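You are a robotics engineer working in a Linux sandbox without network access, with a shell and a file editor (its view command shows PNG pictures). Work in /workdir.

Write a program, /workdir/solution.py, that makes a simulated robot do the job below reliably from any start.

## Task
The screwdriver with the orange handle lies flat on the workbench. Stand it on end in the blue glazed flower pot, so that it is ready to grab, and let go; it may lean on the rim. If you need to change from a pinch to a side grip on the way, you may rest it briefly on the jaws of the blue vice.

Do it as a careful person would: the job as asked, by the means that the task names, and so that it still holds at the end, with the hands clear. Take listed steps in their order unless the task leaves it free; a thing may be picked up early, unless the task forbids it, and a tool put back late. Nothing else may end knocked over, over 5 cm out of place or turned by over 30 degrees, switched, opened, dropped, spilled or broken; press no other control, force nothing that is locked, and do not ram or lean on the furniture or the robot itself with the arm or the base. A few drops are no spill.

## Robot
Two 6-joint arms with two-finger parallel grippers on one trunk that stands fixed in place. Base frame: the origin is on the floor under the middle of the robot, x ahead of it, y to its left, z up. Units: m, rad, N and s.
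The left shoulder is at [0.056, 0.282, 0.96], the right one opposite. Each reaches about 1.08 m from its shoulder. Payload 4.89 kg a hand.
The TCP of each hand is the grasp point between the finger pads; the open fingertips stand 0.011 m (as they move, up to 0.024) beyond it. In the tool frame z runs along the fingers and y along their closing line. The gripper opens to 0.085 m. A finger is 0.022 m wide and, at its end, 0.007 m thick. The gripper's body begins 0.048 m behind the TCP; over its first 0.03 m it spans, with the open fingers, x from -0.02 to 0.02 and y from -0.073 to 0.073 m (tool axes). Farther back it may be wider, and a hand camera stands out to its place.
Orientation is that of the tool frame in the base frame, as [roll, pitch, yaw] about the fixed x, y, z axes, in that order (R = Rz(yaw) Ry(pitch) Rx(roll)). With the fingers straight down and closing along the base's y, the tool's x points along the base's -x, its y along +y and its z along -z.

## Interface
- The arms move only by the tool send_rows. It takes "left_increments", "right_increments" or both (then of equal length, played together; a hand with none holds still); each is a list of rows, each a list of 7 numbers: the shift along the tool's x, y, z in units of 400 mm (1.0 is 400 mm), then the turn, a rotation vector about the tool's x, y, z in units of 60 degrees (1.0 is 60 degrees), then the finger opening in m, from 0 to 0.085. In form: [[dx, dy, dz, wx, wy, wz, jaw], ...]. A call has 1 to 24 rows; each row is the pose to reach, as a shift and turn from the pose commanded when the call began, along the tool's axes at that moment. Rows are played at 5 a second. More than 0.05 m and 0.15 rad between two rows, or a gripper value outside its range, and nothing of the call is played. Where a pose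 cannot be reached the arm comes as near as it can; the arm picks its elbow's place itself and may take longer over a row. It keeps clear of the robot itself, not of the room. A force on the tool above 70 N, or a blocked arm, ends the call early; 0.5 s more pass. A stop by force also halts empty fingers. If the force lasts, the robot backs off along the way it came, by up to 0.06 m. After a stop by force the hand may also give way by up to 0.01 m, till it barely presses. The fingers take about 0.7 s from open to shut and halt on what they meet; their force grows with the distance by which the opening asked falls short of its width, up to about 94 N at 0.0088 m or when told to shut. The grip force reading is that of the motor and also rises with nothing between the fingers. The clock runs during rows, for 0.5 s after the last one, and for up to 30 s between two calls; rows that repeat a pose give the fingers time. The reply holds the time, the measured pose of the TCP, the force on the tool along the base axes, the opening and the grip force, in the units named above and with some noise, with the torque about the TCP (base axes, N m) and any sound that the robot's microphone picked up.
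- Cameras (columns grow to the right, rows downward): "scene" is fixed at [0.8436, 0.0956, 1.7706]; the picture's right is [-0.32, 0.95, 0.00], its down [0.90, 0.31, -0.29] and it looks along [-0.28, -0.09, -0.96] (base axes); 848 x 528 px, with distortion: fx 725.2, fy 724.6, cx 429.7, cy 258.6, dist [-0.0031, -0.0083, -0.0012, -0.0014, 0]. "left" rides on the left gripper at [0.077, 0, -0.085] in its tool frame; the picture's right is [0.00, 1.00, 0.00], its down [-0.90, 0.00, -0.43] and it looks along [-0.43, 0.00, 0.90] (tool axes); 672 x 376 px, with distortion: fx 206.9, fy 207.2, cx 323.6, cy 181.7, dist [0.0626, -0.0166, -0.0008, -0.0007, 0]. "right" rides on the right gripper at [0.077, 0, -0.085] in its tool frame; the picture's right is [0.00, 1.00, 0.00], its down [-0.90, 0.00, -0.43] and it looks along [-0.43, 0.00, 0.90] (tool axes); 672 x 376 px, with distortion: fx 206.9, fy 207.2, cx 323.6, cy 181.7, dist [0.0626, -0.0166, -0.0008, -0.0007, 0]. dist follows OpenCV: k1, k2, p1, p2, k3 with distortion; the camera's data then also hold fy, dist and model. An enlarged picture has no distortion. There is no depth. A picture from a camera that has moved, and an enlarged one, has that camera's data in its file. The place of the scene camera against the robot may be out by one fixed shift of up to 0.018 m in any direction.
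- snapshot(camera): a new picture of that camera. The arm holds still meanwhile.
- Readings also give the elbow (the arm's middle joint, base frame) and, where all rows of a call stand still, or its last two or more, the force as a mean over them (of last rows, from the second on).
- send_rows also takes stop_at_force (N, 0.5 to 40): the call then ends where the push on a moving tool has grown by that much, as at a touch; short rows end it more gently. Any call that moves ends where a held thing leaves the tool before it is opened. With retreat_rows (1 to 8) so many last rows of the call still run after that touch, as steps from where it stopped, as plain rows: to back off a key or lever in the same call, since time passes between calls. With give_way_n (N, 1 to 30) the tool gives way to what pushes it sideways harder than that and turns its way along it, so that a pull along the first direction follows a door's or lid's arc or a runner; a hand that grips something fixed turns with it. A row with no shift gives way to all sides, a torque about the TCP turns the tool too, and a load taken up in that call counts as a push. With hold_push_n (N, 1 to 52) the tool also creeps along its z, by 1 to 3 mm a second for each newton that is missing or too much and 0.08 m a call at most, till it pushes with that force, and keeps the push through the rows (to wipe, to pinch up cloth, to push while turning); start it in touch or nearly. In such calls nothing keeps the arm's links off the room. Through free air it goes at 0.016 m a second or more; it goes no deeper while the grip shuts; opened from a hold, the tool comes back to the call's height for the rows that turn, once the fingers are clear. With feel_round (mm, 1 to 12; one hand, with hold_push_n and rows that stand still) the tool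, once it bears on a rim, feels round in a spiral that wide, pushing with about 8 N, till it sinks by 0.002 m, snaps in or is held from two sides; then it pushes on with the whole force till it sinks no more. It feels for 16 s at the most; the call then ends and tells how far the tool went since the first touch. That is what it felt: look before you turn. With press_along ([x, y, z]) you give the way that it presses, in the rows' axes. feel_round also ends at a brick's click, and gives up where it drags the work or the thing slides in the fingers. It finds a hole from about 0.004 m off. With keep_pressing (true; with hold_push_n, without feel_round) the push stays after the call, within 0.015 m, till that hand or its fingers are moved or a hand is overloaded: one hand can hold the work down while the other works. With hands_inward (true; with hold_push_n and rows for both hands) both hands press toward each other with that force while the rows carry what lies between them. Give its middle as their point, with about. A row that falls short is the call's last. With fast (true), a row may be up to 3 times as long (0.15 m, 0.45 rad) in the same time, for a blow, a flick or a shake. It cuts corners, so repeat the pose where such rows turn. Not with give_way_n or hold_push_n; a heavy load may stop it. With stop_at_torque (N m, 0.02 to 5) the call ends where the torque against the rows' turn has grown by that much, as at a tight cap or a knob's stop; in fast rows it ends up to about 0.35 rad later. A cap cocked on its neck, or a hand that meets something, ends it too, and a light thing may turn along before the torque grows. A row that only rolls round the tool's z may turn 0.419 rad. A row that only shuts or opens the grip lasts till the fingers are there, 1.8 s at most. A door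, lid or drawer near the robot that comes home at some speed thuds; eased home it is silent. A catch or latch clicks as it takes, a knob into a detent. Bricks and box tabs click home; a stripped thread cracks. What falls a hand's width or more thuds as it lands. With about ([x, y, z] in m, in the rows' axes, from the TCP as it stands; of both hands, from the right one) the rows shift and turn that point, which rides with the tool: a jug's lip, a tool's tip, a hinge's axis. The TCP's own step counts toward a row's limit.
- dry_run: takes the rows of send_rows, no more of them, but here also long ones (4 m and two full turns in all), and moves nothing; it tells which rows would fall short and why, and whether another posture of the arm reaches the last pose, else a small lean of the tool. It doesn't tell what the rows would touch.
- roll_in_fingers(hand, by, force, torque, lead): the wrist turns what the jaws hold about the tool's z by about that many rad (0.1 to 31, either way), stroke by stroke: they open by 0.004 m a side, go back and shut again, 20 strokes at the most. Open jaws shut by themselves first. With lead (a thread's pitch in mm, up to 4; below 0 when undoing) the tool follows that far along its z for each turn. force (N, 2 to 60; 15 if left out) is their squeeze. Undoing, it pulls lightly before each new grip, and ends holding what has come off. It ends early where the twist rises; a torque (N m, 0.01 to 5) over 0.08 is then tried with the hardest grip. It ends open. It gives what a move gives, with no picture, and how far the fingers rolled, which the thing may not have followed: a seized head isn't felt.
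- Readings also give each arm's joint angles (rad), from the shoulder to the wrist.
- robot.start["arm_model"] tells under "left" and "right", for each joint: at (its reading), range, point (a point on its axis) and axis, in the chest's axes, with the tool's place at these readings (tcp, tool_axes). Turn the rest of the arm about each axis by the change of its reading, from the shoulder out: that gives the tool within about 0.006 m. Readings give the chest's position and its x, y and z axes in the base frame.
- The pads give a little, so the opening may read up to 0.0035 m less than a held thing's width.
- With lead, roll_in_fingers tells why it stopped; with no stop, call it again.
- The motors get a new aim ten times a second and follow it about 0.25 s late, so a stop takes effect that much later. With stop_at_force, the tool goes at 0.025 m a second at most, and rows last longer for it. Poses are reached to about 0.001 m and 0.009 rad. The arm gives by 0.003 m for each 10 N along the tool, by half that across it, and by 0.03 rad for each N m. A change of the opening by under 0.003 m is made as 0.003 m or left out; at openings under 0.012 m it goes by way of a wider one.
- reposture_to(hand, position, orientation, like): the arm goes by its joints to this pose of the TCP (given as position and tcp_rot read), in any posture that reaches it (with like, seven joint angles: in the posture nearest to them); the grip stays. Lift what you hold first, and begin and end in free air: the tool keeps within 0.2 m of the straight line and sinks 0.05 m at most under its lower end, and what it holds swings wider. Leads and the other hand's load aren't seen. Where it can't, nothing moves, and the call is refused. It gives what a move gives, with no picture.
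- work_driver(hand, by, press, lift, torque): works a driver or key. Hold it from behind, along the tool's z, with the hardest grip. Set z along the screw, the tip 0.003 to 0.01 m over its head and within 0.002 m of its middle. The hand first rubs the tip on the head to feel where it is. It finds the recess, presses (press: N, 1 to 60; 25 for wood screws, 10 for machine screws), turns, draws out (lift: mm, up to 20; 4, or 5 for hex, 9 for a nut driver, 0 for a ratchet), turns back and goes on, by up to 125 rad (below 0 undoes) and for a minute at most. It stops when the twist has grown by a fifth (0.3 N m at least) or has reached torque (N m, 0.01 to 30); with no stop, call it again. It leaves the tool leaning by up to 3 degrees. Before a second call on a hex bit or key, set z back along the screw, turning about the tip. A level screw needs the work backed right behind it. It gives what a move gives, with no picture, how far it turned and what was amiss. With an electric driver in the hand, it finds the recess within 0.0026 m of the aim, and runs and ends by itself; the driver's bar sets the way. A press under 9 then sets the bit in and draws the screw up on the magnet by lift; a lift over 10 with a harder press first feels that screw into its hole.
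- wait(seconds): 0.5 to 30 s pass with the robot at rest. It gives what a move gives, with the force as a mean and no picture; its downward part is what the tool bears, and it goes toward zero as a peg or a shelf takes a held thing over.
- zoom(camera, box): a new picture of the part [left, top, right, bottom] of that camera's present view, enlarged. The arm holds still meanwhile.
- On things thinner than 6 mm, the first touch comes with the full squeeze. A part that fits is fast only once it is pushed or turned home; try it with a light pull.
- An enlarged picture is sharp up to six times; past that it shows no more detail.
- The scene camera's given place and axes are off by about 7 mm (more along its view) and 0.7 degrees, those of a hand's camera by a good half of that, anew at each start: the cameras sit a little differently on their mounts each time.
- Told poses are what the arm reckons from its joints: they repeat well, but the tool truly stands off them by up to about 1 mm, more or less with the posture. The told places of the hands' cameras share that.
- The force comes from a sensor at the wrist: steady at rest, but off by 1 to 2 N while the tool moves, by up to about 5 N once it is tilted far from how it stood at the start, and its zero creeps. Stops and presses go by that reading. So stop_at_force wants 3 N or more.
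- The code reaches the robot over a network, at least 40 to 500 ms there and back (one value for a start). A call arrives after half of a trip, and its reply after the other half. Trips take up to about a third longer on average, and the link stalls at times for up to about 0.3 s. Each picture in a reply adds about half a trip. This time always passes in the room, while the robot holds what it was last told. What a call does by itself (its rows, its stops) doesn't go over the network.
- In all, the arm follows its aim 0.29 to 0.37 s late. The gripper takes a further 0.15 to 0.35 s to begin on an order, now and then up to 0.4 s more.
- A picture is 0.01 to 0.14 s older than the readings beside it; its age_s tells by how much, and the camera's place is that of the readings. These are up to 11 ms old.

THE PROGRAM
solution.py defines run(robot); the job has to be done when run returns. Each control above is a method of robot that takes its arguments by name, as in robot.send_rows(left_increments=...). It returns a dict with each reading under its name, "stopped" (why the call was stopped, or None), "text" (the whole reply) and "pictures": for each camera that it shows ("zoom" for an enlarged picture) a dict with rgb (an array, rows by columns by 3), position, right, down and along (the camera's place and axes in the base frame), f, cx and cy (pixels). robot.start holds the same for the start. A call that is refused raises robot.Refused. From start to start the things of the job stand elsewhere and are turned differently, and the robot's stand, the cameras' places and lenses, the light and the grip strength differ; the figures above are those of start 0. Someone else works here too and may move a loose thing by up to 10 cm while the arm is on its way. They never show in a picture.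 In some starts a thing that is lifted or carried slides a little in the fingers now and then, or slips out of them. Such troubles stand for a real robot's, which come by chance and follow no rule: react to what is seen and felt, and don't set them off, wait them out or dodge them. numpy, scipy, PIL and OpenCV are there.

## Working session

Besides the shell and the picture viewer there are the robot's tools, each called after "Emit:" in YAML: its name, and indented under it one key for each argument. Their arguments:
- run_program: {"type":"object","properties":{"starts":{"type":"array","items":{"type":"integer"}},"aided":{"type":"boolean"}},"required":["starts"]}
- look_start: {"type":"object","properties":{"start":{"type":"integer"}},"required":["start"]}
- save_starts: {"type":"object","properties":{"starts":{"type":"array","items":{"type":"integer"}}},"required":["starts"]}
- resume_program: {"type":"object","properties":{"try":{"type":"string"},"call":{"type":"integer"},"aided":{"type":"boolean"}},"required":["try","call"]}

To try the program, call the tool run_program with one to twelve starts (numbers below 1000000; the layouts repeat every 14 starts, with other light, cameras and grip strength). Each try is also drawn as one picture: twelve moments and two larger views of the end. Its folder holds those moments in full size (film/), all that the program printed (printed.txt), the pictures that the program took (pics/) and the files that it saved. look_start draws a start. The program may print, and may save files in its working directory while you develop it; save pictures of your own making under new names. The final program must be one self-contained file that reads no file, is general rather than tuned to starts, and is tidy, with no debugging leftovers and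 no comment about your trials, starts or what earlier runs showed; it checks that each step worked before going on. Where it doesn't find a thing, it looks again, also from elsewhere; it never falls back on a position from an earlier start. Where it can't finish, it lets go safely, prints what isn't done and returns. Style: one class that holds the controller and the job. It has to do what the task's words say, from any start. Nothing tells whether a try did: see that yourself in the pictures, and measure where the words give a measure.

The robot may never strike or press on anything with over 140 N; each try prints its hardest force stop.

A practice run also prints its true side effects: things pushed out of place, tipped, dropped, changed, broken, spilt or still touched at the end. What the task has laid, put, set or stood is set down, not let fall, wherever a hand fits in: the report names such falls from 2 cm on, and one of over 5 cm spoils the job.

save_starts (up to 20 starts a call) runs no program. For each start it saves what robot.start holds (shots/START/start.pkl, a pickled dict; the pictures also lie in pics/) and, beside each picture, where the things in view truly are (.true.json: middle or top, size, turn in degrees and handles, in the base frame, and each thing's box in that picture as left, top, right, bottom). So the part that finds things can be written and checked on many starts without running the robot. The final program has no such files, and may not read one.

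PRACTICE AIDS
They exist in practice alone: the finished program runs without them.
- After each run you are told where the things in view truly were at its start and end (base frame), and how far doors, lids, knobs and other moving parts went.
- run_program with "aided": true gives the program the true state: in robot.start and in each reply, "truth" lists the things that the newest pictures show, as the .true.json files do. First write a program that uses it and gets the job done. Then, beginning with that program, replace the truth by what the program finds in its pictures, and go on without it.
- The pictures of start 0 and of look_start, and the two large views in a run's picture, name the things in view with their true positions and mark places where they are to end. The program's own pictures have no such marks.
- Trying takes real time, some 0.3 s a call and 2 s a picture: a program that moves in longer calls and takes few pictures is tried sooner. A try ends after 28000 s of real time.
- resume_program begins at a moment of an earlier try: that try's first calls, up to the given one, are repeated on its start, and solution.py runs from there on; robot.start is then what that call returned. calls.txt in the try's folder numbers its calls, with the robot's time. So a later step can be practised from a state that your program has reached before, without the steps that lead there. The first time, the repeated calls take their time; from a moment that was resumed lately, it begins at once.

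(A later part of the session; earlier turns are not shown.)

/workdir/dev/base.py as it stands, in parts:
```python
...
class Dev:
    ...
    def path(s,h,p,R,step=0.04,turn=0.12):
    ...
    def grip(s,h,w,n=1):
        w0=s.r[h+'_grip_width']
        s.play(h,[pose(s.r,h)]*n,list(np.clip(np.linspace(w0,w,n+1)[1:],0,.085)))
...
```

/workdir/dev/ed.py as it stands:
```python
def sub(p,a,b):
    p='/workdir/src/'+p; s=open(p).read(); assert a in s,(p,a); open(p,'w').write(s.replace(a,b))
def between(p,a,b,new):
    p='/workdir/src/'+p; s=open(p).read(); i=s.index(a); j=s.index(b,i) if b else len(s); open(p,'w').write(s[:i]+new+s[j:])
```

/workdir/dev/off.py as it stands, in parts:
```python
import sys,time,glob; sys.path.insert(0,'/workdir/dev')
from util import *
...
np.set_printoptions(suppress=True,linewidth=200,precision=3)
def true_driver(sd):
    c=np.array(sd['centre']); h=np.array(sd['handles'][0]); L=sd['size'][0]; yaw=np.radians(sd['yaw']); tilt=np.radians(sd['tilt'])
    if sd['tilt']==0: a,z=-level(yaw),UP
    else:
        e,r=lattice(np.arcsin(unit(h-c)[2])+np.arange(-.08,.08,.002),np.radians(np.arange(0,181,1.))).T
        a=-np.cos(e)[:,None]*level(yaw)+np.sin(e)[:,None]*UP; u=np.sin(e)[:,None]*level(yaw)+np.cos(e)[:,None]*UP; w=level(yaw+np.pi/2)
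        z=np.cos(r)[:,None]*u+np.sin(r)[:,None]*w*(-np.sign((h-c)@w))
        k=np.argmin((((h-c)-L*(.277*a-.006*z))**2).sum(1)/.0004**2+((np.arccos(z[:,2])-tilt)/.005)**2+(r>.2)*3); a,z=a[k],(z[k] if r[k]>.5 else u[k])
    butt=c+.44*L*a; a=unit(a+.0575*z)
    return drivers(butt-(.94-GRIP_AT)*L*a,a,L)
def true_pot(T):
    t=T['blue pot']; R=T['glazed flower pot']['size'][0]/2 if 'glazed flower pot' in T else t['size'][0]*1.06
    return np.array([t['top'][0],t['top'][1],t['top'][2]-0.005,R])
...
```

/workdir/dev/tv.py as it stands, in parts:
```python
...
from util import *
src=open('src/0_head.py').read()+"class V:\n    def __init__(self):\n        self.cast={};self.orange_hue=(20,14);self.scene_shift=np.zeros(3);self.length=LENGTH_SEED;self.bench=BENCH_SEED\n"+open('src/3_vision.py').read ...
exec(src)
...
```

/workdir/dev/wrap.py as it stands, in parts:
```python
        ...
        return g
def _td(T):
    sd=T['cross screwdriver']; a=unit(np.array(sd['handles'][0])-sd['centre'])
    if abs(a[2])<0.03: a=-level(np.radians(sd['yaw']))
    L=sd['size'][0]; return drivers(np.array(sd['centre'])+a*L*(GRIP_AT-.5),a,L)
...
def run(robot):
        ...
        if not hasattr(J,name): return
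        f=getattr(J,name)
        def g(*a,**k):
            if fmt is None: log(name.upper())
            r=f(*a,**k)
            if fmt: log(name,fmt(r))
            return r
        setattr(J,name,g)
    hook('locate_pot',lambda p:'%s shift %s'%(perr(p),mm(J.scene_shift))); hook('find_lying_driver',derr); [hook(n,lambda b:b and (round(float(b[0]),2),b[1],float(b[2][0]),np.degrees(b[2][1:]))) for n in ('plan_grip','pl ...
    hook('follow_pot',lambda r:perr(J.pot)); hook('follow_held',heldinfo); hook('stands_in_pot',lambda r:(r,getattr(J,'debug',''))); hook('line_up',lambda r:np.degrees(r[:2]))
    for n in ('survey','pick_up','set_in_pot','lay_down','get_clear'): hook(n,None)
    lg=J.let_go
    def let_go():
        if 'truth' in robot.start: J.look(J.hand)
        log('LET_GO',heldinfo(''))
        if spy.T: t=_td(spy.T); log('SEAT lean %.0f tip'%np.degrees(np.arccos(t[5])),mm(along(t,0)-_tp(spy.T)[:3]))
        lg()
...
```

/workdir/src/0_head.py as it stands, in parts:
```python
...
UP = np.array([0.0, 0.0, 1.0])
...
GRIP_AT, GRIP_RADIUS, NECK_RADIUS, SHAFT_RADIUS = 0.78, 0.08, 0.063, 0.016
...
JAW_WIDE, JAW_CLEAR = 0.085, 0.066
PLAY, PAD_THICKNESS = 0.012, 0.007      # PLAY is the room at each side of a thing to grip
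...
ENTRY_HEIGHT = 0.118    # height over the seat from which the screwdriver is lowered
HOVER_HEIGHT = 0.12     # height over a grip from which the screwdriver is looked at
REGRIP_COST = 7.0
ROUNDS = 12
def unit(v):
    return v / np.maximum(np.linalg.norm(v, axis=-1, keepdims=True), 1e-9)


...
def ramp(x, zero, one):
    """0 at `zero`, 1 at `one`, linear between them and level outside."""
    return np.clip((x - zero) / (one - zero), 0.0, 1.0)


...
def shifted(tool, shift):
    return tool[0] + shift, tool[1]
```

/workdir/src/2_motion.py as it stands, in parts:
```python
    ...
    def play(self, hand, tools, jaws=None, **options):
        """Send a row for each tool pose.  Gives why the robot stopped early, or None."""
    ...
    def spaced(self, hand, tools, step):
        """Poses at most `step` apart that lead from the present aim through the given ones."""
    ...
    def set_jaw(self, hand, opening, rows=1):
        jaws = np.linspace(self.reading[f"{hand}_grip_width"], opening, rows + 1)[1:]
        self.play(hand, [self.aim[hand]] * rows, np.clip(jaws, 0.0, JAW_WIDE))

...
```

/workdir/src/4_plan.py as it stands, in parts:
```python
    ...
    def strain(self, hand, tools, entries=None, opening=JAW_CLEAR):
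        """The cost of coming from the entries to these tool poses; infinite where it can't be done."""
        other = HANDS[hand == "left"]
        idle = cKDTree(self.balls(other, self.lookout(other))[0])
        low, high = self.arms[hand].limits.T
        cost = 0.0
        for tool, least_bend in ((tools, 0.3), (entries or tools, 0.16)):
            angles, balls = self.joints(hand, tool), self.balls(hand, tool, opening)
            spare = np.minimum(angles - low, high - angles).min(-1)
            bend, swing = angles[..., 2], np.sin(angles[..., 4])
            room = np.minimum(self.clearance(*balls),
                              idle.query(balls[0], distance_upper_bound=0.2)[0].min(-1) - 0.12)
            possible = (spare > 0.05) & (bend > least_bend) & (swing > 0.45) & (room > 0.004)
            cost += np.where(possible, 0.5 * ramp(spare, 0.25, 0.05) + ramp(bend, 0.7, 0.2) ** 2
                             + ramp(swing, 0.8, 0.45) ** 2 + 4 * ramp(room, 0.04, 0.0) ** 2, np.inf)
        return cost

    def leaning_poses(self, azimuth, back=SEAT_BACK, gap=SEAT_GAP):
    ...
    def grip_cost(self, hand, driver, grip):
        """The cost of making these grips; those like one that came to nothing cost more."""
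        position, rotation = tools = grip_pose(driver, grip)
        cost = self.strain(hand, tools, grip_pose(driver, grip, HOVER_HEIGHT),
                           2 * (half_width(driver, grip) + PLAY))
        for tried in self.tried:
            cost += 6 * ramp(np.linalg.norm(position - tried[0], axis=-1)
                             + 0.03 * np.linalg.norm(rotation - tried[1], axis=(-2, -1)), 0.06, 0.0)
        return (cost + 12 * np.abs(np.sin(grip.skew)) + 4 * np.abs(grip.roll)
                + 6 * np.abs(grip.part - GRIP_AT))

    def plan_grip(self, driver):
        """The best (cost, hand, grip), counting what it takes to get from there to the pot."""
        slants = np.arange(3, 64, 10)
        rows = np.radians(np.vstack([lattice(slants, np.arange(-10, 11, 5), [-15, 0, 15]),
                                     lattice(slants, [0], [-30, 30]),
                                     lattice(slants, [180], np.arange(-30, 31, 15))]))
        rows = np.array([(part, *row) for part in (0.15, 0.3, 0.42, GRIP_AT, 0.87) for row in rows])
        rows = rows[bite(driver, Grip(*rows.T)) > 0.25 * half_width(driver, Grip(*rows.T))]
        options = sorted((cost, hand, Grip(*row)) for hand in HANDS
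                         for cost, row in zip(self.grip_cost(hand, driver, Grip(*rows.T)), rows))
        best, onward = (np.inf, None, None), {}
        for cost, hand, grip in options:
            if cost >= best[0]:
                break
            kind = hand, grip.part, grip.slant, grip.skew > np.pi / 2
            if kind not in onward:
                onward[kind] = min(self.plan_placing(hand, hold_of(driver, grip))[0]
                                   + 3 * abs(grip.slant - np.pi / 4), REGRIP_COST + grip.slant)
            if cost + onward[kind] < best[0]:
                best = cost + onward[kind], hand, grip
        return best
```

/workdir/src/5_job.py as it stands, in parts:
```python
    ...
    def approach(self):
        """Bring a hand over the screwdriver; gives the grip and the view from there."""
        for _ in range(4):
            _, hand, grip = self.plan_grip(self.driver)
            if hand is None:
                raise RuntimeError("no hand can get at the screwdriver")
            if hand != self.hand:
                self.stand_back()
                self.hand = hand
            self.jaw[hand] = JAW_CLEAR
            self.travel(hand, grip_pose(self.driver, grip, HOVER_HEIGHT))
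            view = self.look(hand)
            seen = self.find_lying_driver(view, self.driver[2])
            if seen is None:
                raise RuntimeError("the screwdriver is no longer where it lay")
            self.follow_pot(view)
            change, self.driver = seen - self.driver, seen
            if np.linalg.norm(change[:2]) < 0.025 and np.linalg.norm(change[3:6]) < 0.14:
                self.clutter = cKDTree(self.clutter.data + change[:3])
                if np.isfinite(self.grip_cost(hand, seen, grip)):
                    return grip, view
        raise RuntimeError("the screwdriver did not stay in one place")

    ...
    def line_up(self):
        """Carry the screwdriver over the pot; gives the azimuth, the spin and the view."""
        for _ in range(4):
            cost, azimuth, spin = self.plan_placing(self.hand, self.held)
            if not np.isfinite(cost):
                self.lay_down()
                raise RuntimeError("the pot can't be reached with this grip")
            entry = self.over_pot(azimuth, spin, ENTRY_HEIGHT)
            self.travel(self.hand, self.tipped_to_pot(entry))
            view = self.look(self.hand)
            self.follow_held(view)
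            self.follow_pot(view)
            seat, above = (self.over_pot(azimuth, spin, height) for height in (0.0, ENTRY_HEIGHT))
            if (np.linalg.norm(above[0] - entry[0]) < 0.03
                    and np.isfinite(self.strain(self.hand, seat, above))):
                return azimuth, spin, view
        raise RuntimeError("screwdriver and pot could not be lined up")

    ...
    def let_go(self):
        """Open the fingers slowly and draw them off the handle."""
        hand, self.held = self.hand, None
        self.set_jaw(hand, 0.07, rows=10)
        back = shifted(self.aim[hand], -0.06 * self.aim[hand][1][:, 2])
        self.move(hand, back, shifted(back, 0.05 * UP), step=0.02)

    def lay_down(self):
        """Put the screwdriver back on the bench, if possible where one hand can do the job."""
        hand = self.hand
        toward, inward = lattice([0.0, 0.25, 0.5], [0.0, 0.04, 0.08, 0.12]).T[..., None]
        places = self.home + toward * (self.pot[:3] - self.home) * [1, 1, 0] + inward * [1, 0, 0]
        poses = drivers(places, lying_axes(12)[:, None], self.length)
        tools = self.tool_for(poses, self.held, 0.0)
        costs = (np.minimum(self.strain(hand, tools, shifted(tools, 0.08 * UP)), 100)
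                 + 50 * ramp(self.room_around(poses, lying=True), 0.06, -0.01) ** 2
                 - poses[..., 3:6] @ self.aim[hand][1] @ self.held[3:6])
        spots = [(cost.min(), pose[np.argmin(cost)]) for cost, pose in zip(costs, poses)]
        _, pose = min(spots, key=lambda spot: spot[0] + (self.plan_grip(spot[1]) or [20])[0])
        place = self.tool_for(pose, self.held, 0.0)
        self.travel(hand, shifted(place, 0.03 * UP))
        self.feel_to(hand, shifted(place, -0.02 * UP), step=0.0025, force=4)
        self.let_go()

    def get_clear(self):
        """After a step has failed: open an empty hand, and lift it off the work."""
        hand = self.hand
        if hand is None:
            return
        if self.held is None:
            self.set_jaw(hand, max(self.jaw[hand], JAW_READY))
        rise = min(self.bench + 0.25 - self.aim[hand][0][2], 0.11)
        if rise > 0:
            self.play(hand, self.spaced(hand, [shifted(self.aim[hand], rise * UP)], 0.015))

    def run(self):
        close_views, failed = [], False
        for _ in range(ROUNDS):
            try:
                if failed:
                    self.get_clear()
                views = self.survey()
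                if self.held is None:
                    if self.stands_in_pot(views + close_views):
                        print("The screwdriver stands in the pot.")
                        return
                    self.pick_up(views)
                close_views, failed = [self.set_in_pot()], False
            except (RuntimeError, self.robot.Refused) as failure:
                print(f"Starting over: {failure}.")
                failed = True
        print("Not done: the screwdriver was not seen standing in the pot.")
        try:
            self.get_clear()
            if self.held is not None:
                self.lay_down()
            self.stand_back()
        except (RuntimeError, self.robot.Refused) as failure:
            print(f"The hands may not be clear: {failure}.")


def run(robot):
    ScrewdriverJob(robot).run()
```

```bash
cd /workdir && cat > /tmp/e.py <<'EOF'
import sys; sys.path.insert(0,'/workdir/dev')
from ed import *
between('4_plan.py','            possible = (spare','        return cost\n','''            possible = (spare > 0.05) & (bend > least_bend) & (swing > 0.45) & (room > -0.008)
            cost += np.where(possible, 0.5 * ramp(spare, 0.25, 0.05) + ramp(bend, 0.7, 0.2) ** 2
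                             + ramp(swing, 0.8, 0.45) ** 2 + 3 * ramp(room, 0.035, 0.0) ** 2
                             + 20 * ramp(room, 0.007, -0.008), np.inf)
''')
sub('4_plan.py','''4 * np.abs(grip.roll)
                + 6 * np.abs(grip.part - GRIP_AT))''','''7 * np.abs(grip.roll)
                + 4 * np.sqrt(np.abs(grip.part - GRIP_AT)))''')
sub('4_plan.py','(0.15, 0.3, 0.42, GRIP_AT, 0.87)','(0.15, 0.3, 0.42, 0.7, GRIP_AT, 0.87)')
sub('0_head.py','REGRIP_COST = 7.0','REGRIP_COST = 6.0')
sub('5_job.py','''            self.jaw[hand] = JAW_CLEAR
''','''            self.jaw[hand], expected = JAW_CLEAR, self.grip_cost(hand, self.driver, grip)
''')
sub('5_job.py','if np.isfinite(self.grip_cost(hand, seen, grip)):','if self.grip_cost(hand, seen, grip) < expected + 2 * 3 ** attempt:')
sub('5_job.py','''        for _ in range(4):
            _, hand, grip''','''        for attempt in range(4):
            _, hand, grip''')
sub('5_job.py','''        for _ in range(4):
            cost, azimuth''','''        for attempt in range(4):
            cost, azimuth''')
sub('5_job.py','np.isfinite(self.strain(self.hand, seat, above))','self.strain(self.hand, seat, above) < cost + 2 * 3 ** attempt')
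sub('5_job.py','self.set_jaw(hand, 0.07, rows=10)','self.set_jaw(hand, JAW_CLEAR, rows=10)')
sub('5_job.py','(self.plan_grip(spot[1]) or [20])[0]','min(self.plan_grip(spot[1])[0], 30)')
between('5_job.py','        if self.held is None:\n            self.set_jaw(hand, max','    def run(self)','''        if self.held is None and self.jaw[hand] == 0:
            self.set_jaw(hand, self.reading[f"{hand}_grip_width"] + 2 * PLAY)
        position, rotation = tool = self.aim[hand]
        way = UP if self.held is not None else unit(UP - 0.9 * rotation[2, 1] * rotation[:, 1])
        rise = min(self.bench + 0.25 - position[2], ENTRY_HEIGHT)
        if rise > 0:
            self.play(hand, self.spaced(hand, [shifted(tool, rise * way)], 0.015))

''')
p='/workdir/dev/wrap.py'; s=open(p).read(); o=open('/workdir/dev/off.py').read()
td=o[o.index('def true_driver'):o.index('def true_pot')].replace('def true_driver(sd):\n',"def _td(T):\n    sd=T['cross screwdriver']\n")
s=s[:s.index('def _td')]+td+s[s.index('def _tp'):]
s=s.replace("lambda b:b and (","lambda b:b[1] and (")
open(p,'w').write(s)
EOF
python3 /tmp/e.py; grep -n JAW_READY src/*; cd dev; export OMP_NUM_THREADS=1 OPENBLAS_NUM_THREADS=1; python3 mc.py 30 0.06 $(cd ../runs; ls -d 012_* 011_start11 011_start12); python3 mc.py 30 0.8 $(cd ../runs; ls -d 012_* 011_start11 011_start12) | awk '/inf|fail/ || $5>15'; cd ..; ./mk.sh dev; grep -n "#10 \|#11 \|#12 " runs/012_start23/log.txt | cut -c1-100
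```

```text
012_start10 [ 0.85  -0.053] -72 9.7 right (0.42, 33, 180, 0) 0.1
012_start10 [ 0.98  -0.035] -75 7.1 left (0.87, 43, -10, 15) 0.1
012_start10 [ 0.875 -0.054] -66 10.5 right (0.42, 13, 180, 15) 0.1
012_start10 [ 0.873 -0.087] -69 9.4 right (0.78, 33, 180, 15) 0.1
012_start10 [ 0.89  -0.054] -66 7.6 left (0.87, 43, 10, -15) 0.1
012_start13 [ 0.985 -0.126] 6 10.4 left (0.87, 53, -10, -15) 0.1
012_start13 [ 1.001 -0.146] 1 13.2 right (0.87, 43, -5, 15) 0.1
012_start13 [ 1.005 -0.134] 6 17.4 right (0.42, 33, 5, 15) 0.1
012_start13 [ 1.01  -0.117] 3 31.0 right (0.42, 33, 0, 15) 0.1
012_start13 [ 1.013 -0.129] 5 inf None None 0.1
012_start13 [ 0.988 -0.146] 1 7.1 right (0.87, 43, -5, 15) 0.1
012_start13 [ 1.006 -0.138] 4 16.0 right (0.42, 33, 5, 15) 0.1
012_start13 [ 0.998 -0.208] 3 16.1 right (0.7, 23, 10, -15) 0.1
012_start18 [ 0.882 -0.136] -14 10.3 right (0.42, 13, 0, 0) 0.1
012_start18 [ 0.871 -0.107] -13 11.4 right (0.15, 13, 0, 15) 0.1
012_start20 [ 0.978 -0.056] 90 12.4 right (0.42, 3, 0, -30) 0.1
420 fail 1 regrip 16 roll Counter({0: 345, -15: 47, 15: 26, -30: 1}) slant Counter({43: 274, 33: 42, 3: 37, 23: 29, 13: 27, 53: 10}) Counter({0.78: 382, 0.87: 21, 0.7: 8, 0.42: 7, 0.15: 1}) t [0.1 0.3]
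011_start11 [ 0.973 -0.083] 105 11.3 left (0.3, 33, 180, -15) 0.1
012_start13 [ 0.863 -0.213] 30 7.9 right (0.78, 3, -10, -15) 0.1
420 fail 0 regrip 16 roll Counter({0: 339, -15: 42, 15: 38, 30: 1}) slant Counter({43: 231, 33: 55, 13: 54, 3: 46, 23: 26, 53: 8}) Counter({0.78: 388, 0.87: 15, 0.42: 8, 0.7: 7, 0.3: 2}) t [0.1 0.3]
18:  #10 t15.3 r n5 [0.7997, -0.3396, 0.958] w0.0580 f0 F[0.1, -0.4, 0.6]  
20:  #11 pic 5 right
23:  #12 t16.6 r n1 [0.7997, -0.3397, 0.958] w0.0580 f0 F[0.2, -0.4, 0.3]  
```

Emit:
resume_program:
  try: "012_start13"
  call: 12
  aided: true

```text
start 13: the program ran to its end; ended at 244 s after 126 calls; force stops 0; side effects: none; picture: runs/014_start13/film.png
truly, at the start (base frame, m): cross screwdriver middle [0.912, -0.152, 0.895], turned 4.0 degrees; blue pot top [0.919, -0.05, 0.885], turned -93.0 degrees; bench vice handle middle [0.764, -0.326, 0.935], turned to 0.0 degrees (shut 0.0, open 360.0); bench vice jaw middle [0.813, -0.321, 0.961], slid to 0.0 (shut -0.02, open 0.052)
truly, at the end (base frame, m): cross screwdriver middle [0.994, -0.106, 0.895], turned 6.0 degrees; blue pot top [0.915, -0.053, 0.885], turned -93.0 degrees; bench vice handle middle [0.764, -0.326, 0.935], turned to -0.0 degrees (shut 0.0, open 360.0); bench vice jaw middle [0.813, -0.321, 0.961], slid to -0.0 (shut -0.02, open 0.052)
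truly, parts that move: bench vice handle turns from 0 (shut) to 360 (open) degrees: 0 at the start, 0 to 0 on the way, -0 at the end; bench vice jaw slides from -20 (shut) to 52 (open) mm: 0 at the start, 0 to 0 on the way, -0 at the end; garden pressure sprayer relief button slides from 0 (shut) to 6 (open) mm: -0 at the start, -0 to -0 on the way, -0 at the end; garden pressure sprayer pump handle slides from 0 (shut) to 140 (open) mm: -0 at the start, -0 to -0 on the way, -0 at the end
Starting over: the hand met something over the screwdriver.
Starting over: no hand can get at the screwdriver.
Starting over: the fingers did not shut on the screwdriver.
Starting over: no hand can get at the screwdriver.
Starting over: no hand can get at the screwdriver.
Starting over: the fingers did not shut on the screwdriver.
Starting over: no hand can get at the screwdriver.
Starting over: no hand can get at the screwdriver.
Starting over: no hand can get at the screwdriver.
Starting over: no hand can get at the screwdriver.
Starting over: no hand can get at the screwdriver.
Starting over: no hand can get at the screwdriver.
Not done: the screwdriver was not seen standing in the pot.
```

Emit:
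resume_program:
  try: "012_start23"
  call: 13
  aided: true

```text
start 23: the program ran to its end; ended at 466 s after 267 calls; force stops 0; side effects: none; picture: runs/015_start23/film.png
truly, at the start (base frame, m): cross screwdriver middle [0.859, -0.339, 0.904], turned 0.0 degrees; blue pot top [0.906, 0.065, 0.894], turned 83.0 degrees; bench vice handle middle [0.717, -0.481, 0.944], turned to 0.0 degrees (shut 0.0, open 360.0); glazed flower pot middle [0.906, 0.065, 0.934], turned 83.0 degrees; bench vice jaw middle [0.766, -0.482, 0.97], slid to 0.0 (shut -0.02, open 0.052)
truly, at the end (base frame, m): cross screwdriver middle [1.001, -0.028, 0.91], turned -4.0 degrees; blue pot top [0.906, 0.065, 0.894], turned 83.0 degrees; bench vice handle middle [0.717, -0.481, 0.944], turned to 0.0 degrees (shut 0.0, open 360.0); bench vice jaw middle [0.766, -0.482, 0.97], slid to 0.0 (shut -0.02, open 0.052)
truly, parts that move: bench vice handle turns from 0 (shut) to 360 (open) degrees: 0 at the start, 0 to 0 on the way, 0 at the end; bench vice jaw slides from -20 (shut) to 52 (open) mm: 0 at the start, 0 to 0 on the way, 0 at the end; garden pressure sprayer pump handle slides from 0 (shut) to 140 (open) mm: -0 at the start, -0 to -0 on the way, -0 at the end; ultrasonic cleaner switch turns from 0 (shut) to 50 (open) degrees: -0 at the start, -0 to -0 on the way, -0 at the end
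Starting over: the screwdriver slipped out of the fingers.
Starting over: the screwdriver slipped out of the fingers.
Starting over: the screwdriver slipped out of the fingers.
Starting over: the hand met something over the screwdriver.
Starting over: the pot can't be reached with this grip.
Starting over: the screwdriver slipped out of the fingers.
Starting over: the pot can't be reached with this grip.
Starting over: the screwdriver slipped out of the fingers.
Starting over: the screwdriver slipped out of the fingers.
Starting over: the screwdriver slipped out of the fingers.
Starting over: row 1 steps farther than a row can; nothing moved.
Not done: the screwdriver was not seen standing in the pot.
```

```bash
cd /workdir && grep -vE "pic [0-9]+ (scene)|SURVEY|stands_in|PICK_UP|GET_CLEAR" runs/014_start13/log.txt | cut -c1-150 | head -85
```

```text
  #2 pic 1 left
  #3 pic 2 right
locate_pot err [10.5 -8.3 -5.7  0.5] shift [11.9 -4.9  0. ]
find_lying_driver grip err [10.  -8.7 -7.7] tip err [12.6 -8.9 -8. ] dL 3.4
plan_grip (22.13, 'left', 0.87, array([ 53., -10., -15.]))
  #4 t33.0 l n23 [0.9284, -0.1026, 1.0209] w0.0664 f0 F[1.2, 0.8, 0.0]  
  #5 pic 3 left
find_lying_driver grip err [ 0.  -4.2 -4.6] tip err [ 6.1 -3.9 -5.2] dL 7.8
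follow_pot err [-1.2 -3.6 -2.5  1.6]
  #6 t35.3 l n1 [0.9284, -0.1024, 1.0213] w0.0563 f0 F[1.1, 0.7, 0.3]  
  #7 t38.6 l n15 [0.9187, -0.1124, 0.973] w0.0563 f0 F[0.8, 0.2, 1.1] stopped in row 12 (left hand): TOUCH 
PRINT Starting over: the hand met something over the screwdriver.
  #8 t41.2 l n8 [0.9103, -0.0877, 1.0889] w0.0563 f0 F[1.1, 0.3, 0.2]  
  #9 t46.5 l n22 [0.5207, 0.4215, 1.2486] w0.0563 f0 F[1.0, 0.5, 1.3]  
MOVED blue pot [0.919, -0.05, 0.885] [0.915, -0.054, 0.885] -93.0 -93.0
  #11 pic 5 left
  #12 pic 6 right
locate_pot err [10.9 -7.9 -6.1  0.2] shift [12.1 -4.7  0. ]
find_lying_driver grip err [ 8.9 -8.9 -3.2] tip err [10.9 -9.2 -3.6] dL 2.5
plan_grip (23.82, 'right', 0.42, array([33.,  5., 15.]))
  #13 t50.2 l n2 [0.5209, 0.4215, 1.2486] w0.0563 f0 F[0.8, 0.9, 1.3]  
  #14 t55.5 r n21 [1.026, -0.1601, 1.0223] w0.0664 f0 F[0.9, -0.1, 1.0]  
  #15 pic 7 right
find_lying_driver grip err [-1.9 14.6 -4.4] tip err [ 5.9 13.7 -5. ] dL 9.9
  #16 pic 8 left
follow_pot err [10.9 -7.9 -6.1  0.2]
plan_grip None
PRINT Starting over: no hand can get at the screwdriver.
  #17 t58.5 r n7 [1.0242, -0.1707, 1.0641] w0.0664 f0 F[0.7, -0.1, 0.6]  {'right hand out of reach, approached as far as the arm can': 'row 4 (row 4: 
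  #18 t63.7 r n21 [0.5188, -0.4189, 1.2489] w0.0664 f0 F[0.7, 0.0, 1.1]  
  #19 t65.0 l n2 [0.5206, 0.421, 1.2484] w0.0563 f0 F[0.7, 0.7, 0.7]  
  #21 pic 10 left
  #22 pic 11 right
locate_pot err [10.5 -7.9 -6.2  0.1] shift [11.6 -4.9  0. ]
find_lying_driver grip err [ 9.8 -8.6 -8.1] tip err [12.5 -8.8 -8.5] dL 3.4
plan_grip (27.96, 'right', 0.42, array([33.,  5., 15.]))
  #23 t72.3 r n21 [1.0276, -0.1607, 1.0168] w0.0660 f0 F[0.4, -0.4, 0.8]  
  #24 pic 12 right
find_lying_driver grip err [-2.5 27.6 -5.2] tip err [  2.2 -18.6  -5.8] dL 7.9
  #25 pic 13 left
follow_pot err [10.5 -7.9 -6.2  0.1]
plan_grip (20.07, 'right', 0.3, array([23.,  0., 30.]))
  #26 t75.4 r n4 [1.0237, -0.1862, 1.0082] w0.0660 f0 F[0.7, 0.3, 0.6]  
  #27 pic 14 right
find_lying_driver grip err [-0.3 13.8 -1.6] tip err [ 7.7 14.1 -2.3] dL 10.2
  #28 pic 15 left
follow_pot err [10.5 -7.9 -6.2  0.1]
plan_grip (33.94, 'right', 0.42, array([33.,  5., 15.]))
  #29 t78.4 r n4 [1.0193, -0.1378, 1.0233] w0.0664 f0 F[0.3, 0.1, 0.5]  
  #30 pic 16 right
find_lying_driver grip err [-1.2 13.1 -3. ] tip err [ 6.1 11.9 -3.7] dL 9.1
  #31 pic 17 left
follow_pot err [10.5 -7.9 -6.2  0.1]
  #32 t81.2 r n1 [1.0193, -0.1379, 1.0234] w0.0304 f0 F[0.6, 0.1, 0.4]  
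  #33 t85.4 r n16 [1.0124, -0.1205, 0.95] w0.0304 f0 F[0.6, -0.1, 0.5]  
  #34 pic 18 right
  #35 t88.2 r n7 [1.0101, -0.113, 0.9187] w0.0304 f0 F[0.7, 0.1, 1.2]  
  #36 pic 19 right
  #37 t91.6 r n14 [1.0123, -0.1116, 0.9243] w0.0304 f0 F[0.4, 0.0, 0.7] stopped in row 11 (right hand): the arm was blocked (forearm on something outs
  #38 t92.9 r n2 [1.0095, -0.1145, 0.9244] w0.0304 f0 F[0.6, 0.2, 0.4]  {'the right forearm leant on something, up to 7 N': '', 'hardest press of base
  #39 t96.3 r n6 [1.0097, -0.1137, 0.9211] w0.0064 f0 F[0.7, -0.2, 0.5]  {'hardest press of base, trunk or arm so far': '75 N', 'stops so far': 1}
  #40 t98.1 r n2 [1.0097, -0.1137, 0.9212] w0.0000 f26 F[0.7, 0.0, 0.4]  {'hardest press of base, trunk or arm so far': '75 N', 'stops so far': 1}
PRINT Starting over: the fingers did not shut on the screwdriver.
  #41 t99.6 r n1 [1.0097, -0.1137, 0.9212] w0.0240 f0 F[0.8, -0.1, 0.6]  {'hardest press of base, trunk or arm so far': '75 N', 'stops so far': 1}
  #42 t102.2 r n8 [1.0095, -0.1403, 1.0362] w0.0240 f0 F[0.6, 0.0, 0.2]  {'hardest press of base, trunk or arm so far': '75 N', 'stops so far': 1}
  #43 t107.3 r n21 [0.5201, -0.4206, 1.2493] w0.0240 f0 F[0.8, -0.4, 0.9]  {'hardest press of base, trunk or arm so far': '75 N', 'stops so far': 1}
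  #44 t108.7 l n2 [0.5204, 0.4211, 1.2484] w0.0563 f0 F[0.5, 0.9, 1.2]  {'hardest press of base, trunk or arm so far': '75 N', 'stops so far': 1}
  #46 pic 21 left
  #47 pic 22 right
locate_pot err [10.8 -7.9 -6.   0.1] shift [12.  -4.7  0. ]
find_lying_driver grip err [ 8.7 -8.9 -3.1] tip err [10.6 -9.2 -3.5] dL 2.5
plan_grip (27.28, 'right', 0.42, array([33.,  5., 15.]))
  #48 t116.0 r n21 [1.0257, -0.1606, 1.0205] w0.0664 f0 F[0.3, 0.0, 0.6]  {'hardest press of base, trunk or arm so far': '75 N', 'stops so far': 1}
  #49 pic 23 right
find_lying_driver grip err [-2.2 14.5 -4.3] tip err [ 5.4 12.8 -5. ] dL 9.5
  #50 pic 24 left
follow_pot err [10.8 -7.9 -6.   0.1]
plan_grip None
PRINT Starting over: no hand can get at the screwdriver.
  #51 t118.9 r n7 [1.0243, -0.1714, 1.0627] w0.0664 f0 F[0.6, 0.2, 0.5]  {'right hand out of reach, approached as far as the arm can': 'row 4 (row 4: 
  #52 t124.0 r n21 [0.5198, -0.4197, 1.2486] w0.0664 f0 F[0.6, -0.2, 0.6]  {'hardest press of base, trunk or arm so far': '75 N', 'stops so far': 1}
  #53 t125.4 l n2 [0.5204, 0.4211, 1.2484] w0.0563 f0 F[0.4, 1.4, 0.6]  {'hardest press of base, trunk or arm so far': '75 N', 'stops so far': 1}
  #55 pic 26 left
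  #56 pic 27 right
locate_pot err [10.4 -8.4 -6.3  0.1] shift [11.5 -5.3  0. ]
```

```bash
cd /workdir && grep -E "plan_grip|MOVED|PRINT|follow_held|left the|LAY|SEAT|TOUCH" runs/015_start23/log.txt | awk '/^LAY/{l=12;print;next} l>0&&/^plan_grip/{l--;next} {print}' | sed 's/cross screwdriver/sd/; s/stopped in//; s/ hand): the held thing//' | cut -c1-125
```

```text
plan_grip (12.41, 'right', 0.42, array([13., -5.,  0.]))
  #15 t44.8 r n14 [0.9462, -0.3869, 0.9162] w0.0300 f0 F[0.3, 2.1, -0.4]  row 7 (right hand): TOUCH 
follow_held None est [-70.5   0.    1.9] 13.0 true [-70.6   0.2   3.1] 14.0 grip err [-0.1  0.1  1.2] tip err [0.1 4.1 3.8] d
  #20 t52.8 r n4 [0.9667, -0.3878, 0.9428] w0.0000 f20 F[0.3, 0.5, -0.4]  row 4 (right left the tool 
PRINT Starting over: the screwdriver slipped out of the fingers.
MOVED sd [0.932, -0.391, 0.904] [0.935, -0.392, 0.904] 4.0 5.0
plan_grip (11.36, 'right', 0.42, array([13.,  0.,  0.]))
  #37 t82.5 r n14 [0.9511, -0.3894, 0.9236] w0.0304 f0 F[-0.5, -0.3, 0.9]  row 4 (right hand): TOUCH 
follow_held None est [-70.3  -0.    2. ] 13.0 true [-72.8  -2.9   9.4] 14.1 grip err [ 1.6 -2.8  7.7] tip err [ 0.9  7.9 10.5
follow_held None est [-70.3  -0.    2. ] 13.0 true [-72.7  -1.7   9.7] 14.1 grip err [ 1.2 -1.6  8. ] tip err [ 0.7  6.5 10.8
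LAY_DOWN
  #44 t94.6 r n11 [0.9487, -0.3023, 0.9916] w0.0000 f20 F[-0.7, -0.2, 0.4]  row 6 (right left the tool 
PRINT Starting over: the screwdriver slipped out of the fingers.
MOVED sd [0.953, -0.383, 0.929] [0.956, -0.34, 0.904] 3.0 17.0
plan_grip (3.74, 'right', 0.78, array([23.,  0.,  0.]))
  #59 t121.6 r n14 [0.9006, -0.3567, 0.9117] w0.0547 f0 F[0.3, 0.6, 1.6]  row 11 (right hand): TOUCH 
follow_held None est [-3.   1.4 16.8] 23.0 true [-2.7  1.1 15. ] 23.2 grip err [ 0.4 -0.2 -1.9] tip err [ 1.4 -2.2 -1.4] dL 0
follow_held None est [-2.9  1.1 16.5] 23.1 true [-2.9 -0.  15.2] 23.1 grip err [ 0.7 -1.  -1.2] tip err [ 1.5 -2.6 -1.1] dL 0
  #66 t133.2 r n23 [0.9433, -0.185, 0.9938] w0.0000 f20 F[-0.5, 0.0, 0.4]  row 11 (right left the tool 
PRINT Starting over: the screwdriver slipped out of the fingers.
MOVED sd [0.921, -0.32, 0.928] [1.033, -0.201, 0.904] 18.0 87.0
plan_grip (10.95, 'right', 0.87, array([ 33.,  10., -15.]))
  #79 t154.4 r n6 [1.0182, -0.2739, 0.9539] w0.0557 f0 F[-2.8, 0.1, 1.5]  row 4 (right hand): TOUCH 
PRINT Starting over: the hand met something over the screwdriver.
plan_grip (13.06, 'right', 0.42, array([ 13.,   0., -30.]))
MOVED oak offcut [1.074, -0.239, 0.919] [1.077, -0.24, 0.919] -90.0 -88.0
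  #93 t177.6 r n14 [1.023, -0.1855, 0.9212] w0.0304 f0 F[0.0, 0.4, 1.8]  row 7 (right hand): TOUCH 
follow_held None est [-72.7  -0.    6.2] 13.0 true [-70.4  -0.1   4.4] 13.4 grip err [ 1.1 -2.  -1.8] tip err [2.8 1.  0.3] d
follow_held None est [-72.7  -0.    6.2] 13.0 true [-70.   -0.3   5. ] 12.7 grip err [ 1.  -2.5 -1.2] tip err [ 2.9  0.3 -1.4
LAY_DOWN
  #101 t192.9 r n21 [0.8859, -0.2079, 0.9199] w0.0055 f23 F[-0.6, 0.7, 0.2]  row 14 (right hand): TOUCH 
SEAT lean 86 tip [ -21.4 -190.     4.6]
PRINT Starting over: the pot can't be reached with this grip.
MOVED sd [0.888, -0.222, 0.905] [0.883, -0.222, 0.904] 88.0 87.0
plan_grip (1.01, 'right', 0.78, array([33.,  0.,  0.]))
  #118 t222.0 r n14 [0.8828, -0.2798, 0.9119] w0.0560 f0 F[-2.2, 0.4, 1.5]  row 11 (right hand): TOUCH 
follow_held None est [-3.5  1.9 15.8] 33.0 true [-4.7  0.4 13.7] 32.6 grip err [ 1.5  2.1 -1.2] tip err [-1.9  1.3 -2.1] dL -
follow_held None est [-3.4  2.  16. ] 33.0 true [-4.1  0.1 13.5] 32.9 grip err [ 1.9  1.8 -1.8] tip err [-1.4  1.1 -1.9] dL -
  #125 t231.6 r n16 [0.9475, -0.1841, 1.0058] w0.0000 f20 F[-1.9, 0.5, 0.8]  row 6 (right left the tool 
PRINT Starting over: the screwdriver slipped out of the fingers.
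MOVED sd [0.924, -0.222, 0.929] [0.991, -0.14, 0.904] 88.0 119.0
plan_grip (11.2, 'right', 0.42, array([ 23., 180., -15.]))
  #140 t256.8 r n15 [0.9762, -0.1241, 0.9197] w0.0300 f0 F[0.9, -0.1, -1.0]  row 10 (right hand): TOUCH 
follow_held None est [60.7  1.7 47.8] -157.0 true [60.9  0.9 47. ] -157.9 grip err [-0.5 -0.4 -1. ] tip err [-0.3  0.   1.5] 
follow_held None est [60.1  1.5 48.7] -157.8 true [61.   1.3 47.7] -158.2 grip err [-0.   0.4 -1.3] tip err [0.5 0.9 0. ] dL 
LAY_DOWN
  #148 t272.4 r n21 [0.8491, -0.2132, 0.9189] w0.0055 f22 F[1.9, -0.3, -1.0]  row 14 (right hand): TOUCH 
SEAT lean 86 tip [ -94.5 -212.     2.5]
PRINT Starting over: the pot can't be reached with this grip.
plan_grip (2.67, 'right', 0.78, array([3., 0., 0.]))
  #165 t301.4 r n15 [0.8906, -0.2773, 0.9094] w0.0557 f0 F[0.0, 0.2, 0.3]  row 11 (right hand): TOUCH 
follow_held None est [ 0.1  1.5 14.8] 3.0 true [ 1.2 -0.2 12.1] 3.0 grip err [ 2.  -0.1 -2.7] tip err [-0.9 -1.1 -2.8] dL 0.9
follow_held None est [ 0.2  1.8 14.8] 3.0 true [ 1.1  0.  11.8] 4.0 grip err [ 2.   0.2 -3. ] tip err [-1.  -0.7 -0.3] dL 0.9
  #172 t311.0 r n18 [0.9625, -0.1816, 0.9825] w0.0011 f2 F[-0.7, -0.1, 0.1]  row 6 (right left the tool 
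PRINT Starting over: the screwdriver slipped out of the fingers.
MOVED sd [0.882, -0.264, 0.928] [0.914, -0.202, 0.904] 121.0 137.0
plan_grip (4.17, 'right', 0.78, array([  3.,   0., -15.]))
  #187 t336.1 r n15 [0.9528, -0.2403, 0.917] w0.0547 f0 F[-0.4, 0.7, 1.1]  row 12 (right hand): TOUCH 
follow_held None est [-0.1  1.7 20.4] 3.0 true [ 0.2 -0.5 18.5] 3.2 grip err [ 2.   1.8 -1.2] tip err [ 0.2 -0.9 -1.5] dL -0.
follow_held None est [ 0.1  1.7 20.2] 3.0 true [ 0.2 -0.2 17.7] 4.2 grip err [ 1.7  1.8 -1.9] tip err [-0.1 -0.7  0.7] dL -0.
  #194 t345.5 r n17 [0.9792, -0.1642, 0.9982] w0.0000 f20 F[-0.5, 0.2, 0.2]  row 6 (right left the tool 
PRINT Starting over: the screwdriver slipped out of the fingers.
MOVED sd [0.914, -0.242, 0.928] [0.943, -0.138, 0.901] 139.0 163.0
plan_grip (6.67, 'right', 0.78, array([ 33., 180.,   0.]))
plan_grip (0.69, 'right', 0.78, array([43.,  0.,  0.]))
  #212 t373.7 r n15 [0.9803, -0.1474, 0.9116] w0.0560 f0 F[1.2, -0.8, -0.1]  row 12 (right hand): TOUCH 
follow_held None est [-4.  1. 15.] 43.0 true [ 3.9  2.  18.4] -144.3 grip err [-7.   4.2 -2.5] tip err [ 277.1 -100.2   -0.3]
follow_held None est [-4.  1. 15.] 43.0 true [ 4.  -0.  17.9] -144.2 grip err [-7.7  2.4 -2.9] tip err [ 270.3 -121.1   -0.7]
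  #219 t384.0 r n24 [0.9811, -0.1132, 1.0219] w0.0000 f20 F[0.6, -0.4, -0.9]  row 5 (right left the tool 
PRINT Starting over: the screwdriver slipped out of the fingers.
MOVED sd [0.942, -0.119, 0.927] [0.944, -0.11, 0.901] 162.0 153.0
plan_grip (7.4, 'right', 0.78, array([ 33., 180.,   0.]))
plan_grip (0.92, 'right', 0.78, array([43.,  0.,  0.]))
  #237 t412.3 r n14 [0.978, -0.1299, 0.9116] w0.0557 f0 F[1.2, -0.1, -0.4]  row 12 (right hand): TOUCH 
follow_held None est [-3.3 -0.  14.7] 43.0 true [ 4.8 -1.3 19.8] -144.8 grip err [-9.   3.1 -1.2] tip err [ 255.8 -145.9   -0
follow_held None est [-3.3 -0.  14.7] 43.0 true [ 5.  -1.6 19.4] -144.6 grip err [-9.1  2.8 -1.7] tip err [ 255.7 -146.3   -0
PRINT Starting over: row 1 steps farther than a row can; nothing moved.
follow_held None est [-3.3 -0.  14.7] 43.0 true [ 4.6 -1.  21.1] -144.5 grip err [ 4.3 -4.8  7.9] tip err [-114.1  169.1 -211
follow_held None est [-3.3 -0.  14.7] 43.0 true [ 5.  -1.2 20.4] -144.8 grip err [ 3.2 -4.5  8.4] tip err [ -58.1  164.7 -236
follow_held None est [-3.3 -0.  14.7] 43.0 true [ 4.7 -0.2 22. ] -147.9 grip err [ 1.7 -5.5  9.1] tip err [ -68.8  159.3 -235
follow_held None est [-3.3 -0.  14.7] 43.0 true [ 4.7 -0.9 20.9] -144.5 grip err [ 2.6 -4.7  8.6] tip err [ -58.2  163.3 -237
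  #260 t454.9 r n24 [0.913, 0.0078, 1.023] w0.0283 f25 F[-1.4, 0.0, 1.2]  row 24 (right hand): TOUCH 
SEAT lean 141 tip [  54.8 -136.1  233.3]
MOVED sd [0.937, -0.013, 1.049] [1.001, -0.028, 0.91] -63.0 -4.0
PRINT Not done: the screwdriver was not seen standing in the pot.
```

```bash
cd /workdir && grep -E "^  #(37|38) " runs/014_start13/log.txt; grep -B6 "steps farther" runs/015_start23/log.txt | cut -c1-420; grep -B3 -A4 "180.,   0" runs/015_start23/log.txt | cut -c1-120 | head -12; cd dev; python3 mv.py 014_start13:3,7,12,16,18,19
```

```text
  #37 t91.6 r n14 [1.0123, -0.1116, 0.9243] w0.0304 f0 F[0.4, 0.0, 0.7] stopped in row 11 (right hand): the arm was blocked (forearm on something outside) {'the right forearm leant on something, up to 75 N': '', 'hardest press of base, trunk or arm so far': '75 N', 'stops so far': 1}
  #38 t92.9 r n2 [1.0095, -0.1145, 0.9244] w0.0304 f0 F[0.6, 0.2, 0.4]  {'the right forearm leant on something, up to 7 N': '', 'hardest press of base, trunk or arm so far': '75 N', 'stops so far': 1}
follow_held None est [-3.3 -0.  14.7] 43.0 true [ 4.8 -1.3 19.8] -144.8 grip err [-9.   3.1 -1.2] tip err [ 255.8 -145.9   -0.3] dL 0.9 pot err [ 0.1 -0.6 -0.9 -1.4]
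  #242 t419.4 r n4 [0.9774, -0.1091, 0.9407] w0.0293 f24 F[0.4, -0.9, -1.9]  
  #243 pic 100 right
follow_held None est [-3.3 -0.  14.7] 43.0 true [ 5.  -1.6 19.4] -144.6 grip err [-9.1  2.8 -1.7] tip err [ 255.7 -146.3   -0.5] dL 0.9 pot err [ 0.1 -0.6 -0.9 -1.4]
SET_IN_POT
  #244 t424.5 r n24 [0.94, -0.0243, 1.1379] w0.0293 f25 F[-0.6, 0.2, -0.4]  {'right hand out of reach, approached as far as the arm can': 'row 20 (row 20: joint 3 at its end (1 is at the shoulder); short by 0.011 m and 0.07 rad)'}
PRINT Starting over: row 1 steps farther than a row can; nothing moved.
plan_grip (3.6, 'right', 0.78, array([43., 10.,  0.]))
plan_grip (0.65, 'right', 0.78, array([43.,  0.,  0.]))
plan_grip (1.0, 'right', 0.78, array([33.,  0.,  0.]))
plan_grip (7.54, 'right', 0.78, array([ 23., 180.,   0.]))
plan_grip (2.39, 'right', 0.78, array([13.,  0.,  0.]))
plan_grip (2.54, 'right', 0.78, array([3., 0., 0.]))
  #147 t268.9 r n6 [0.8491, -0.2135, 0.9453] w0.0055 f22 F[1.3, -0.2, -1.6]  
  #148 t272.4 r n21 [0.8491, -0.2132, 0.9189] w0.0055 f22 F[1.9, -0.3, -1.0] stopped in row 14 (right hand): TOUCH 
--
stands_in_pot (np.False_, (array([0., 0., 0.], dtype=float32), array([  0, 282,   0])))
PICK_UP
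find_lying_driver grip err [ 1.3 -5.3 -0.2] tip err [ 0.5 -5.   1.6] dL 0.9
```

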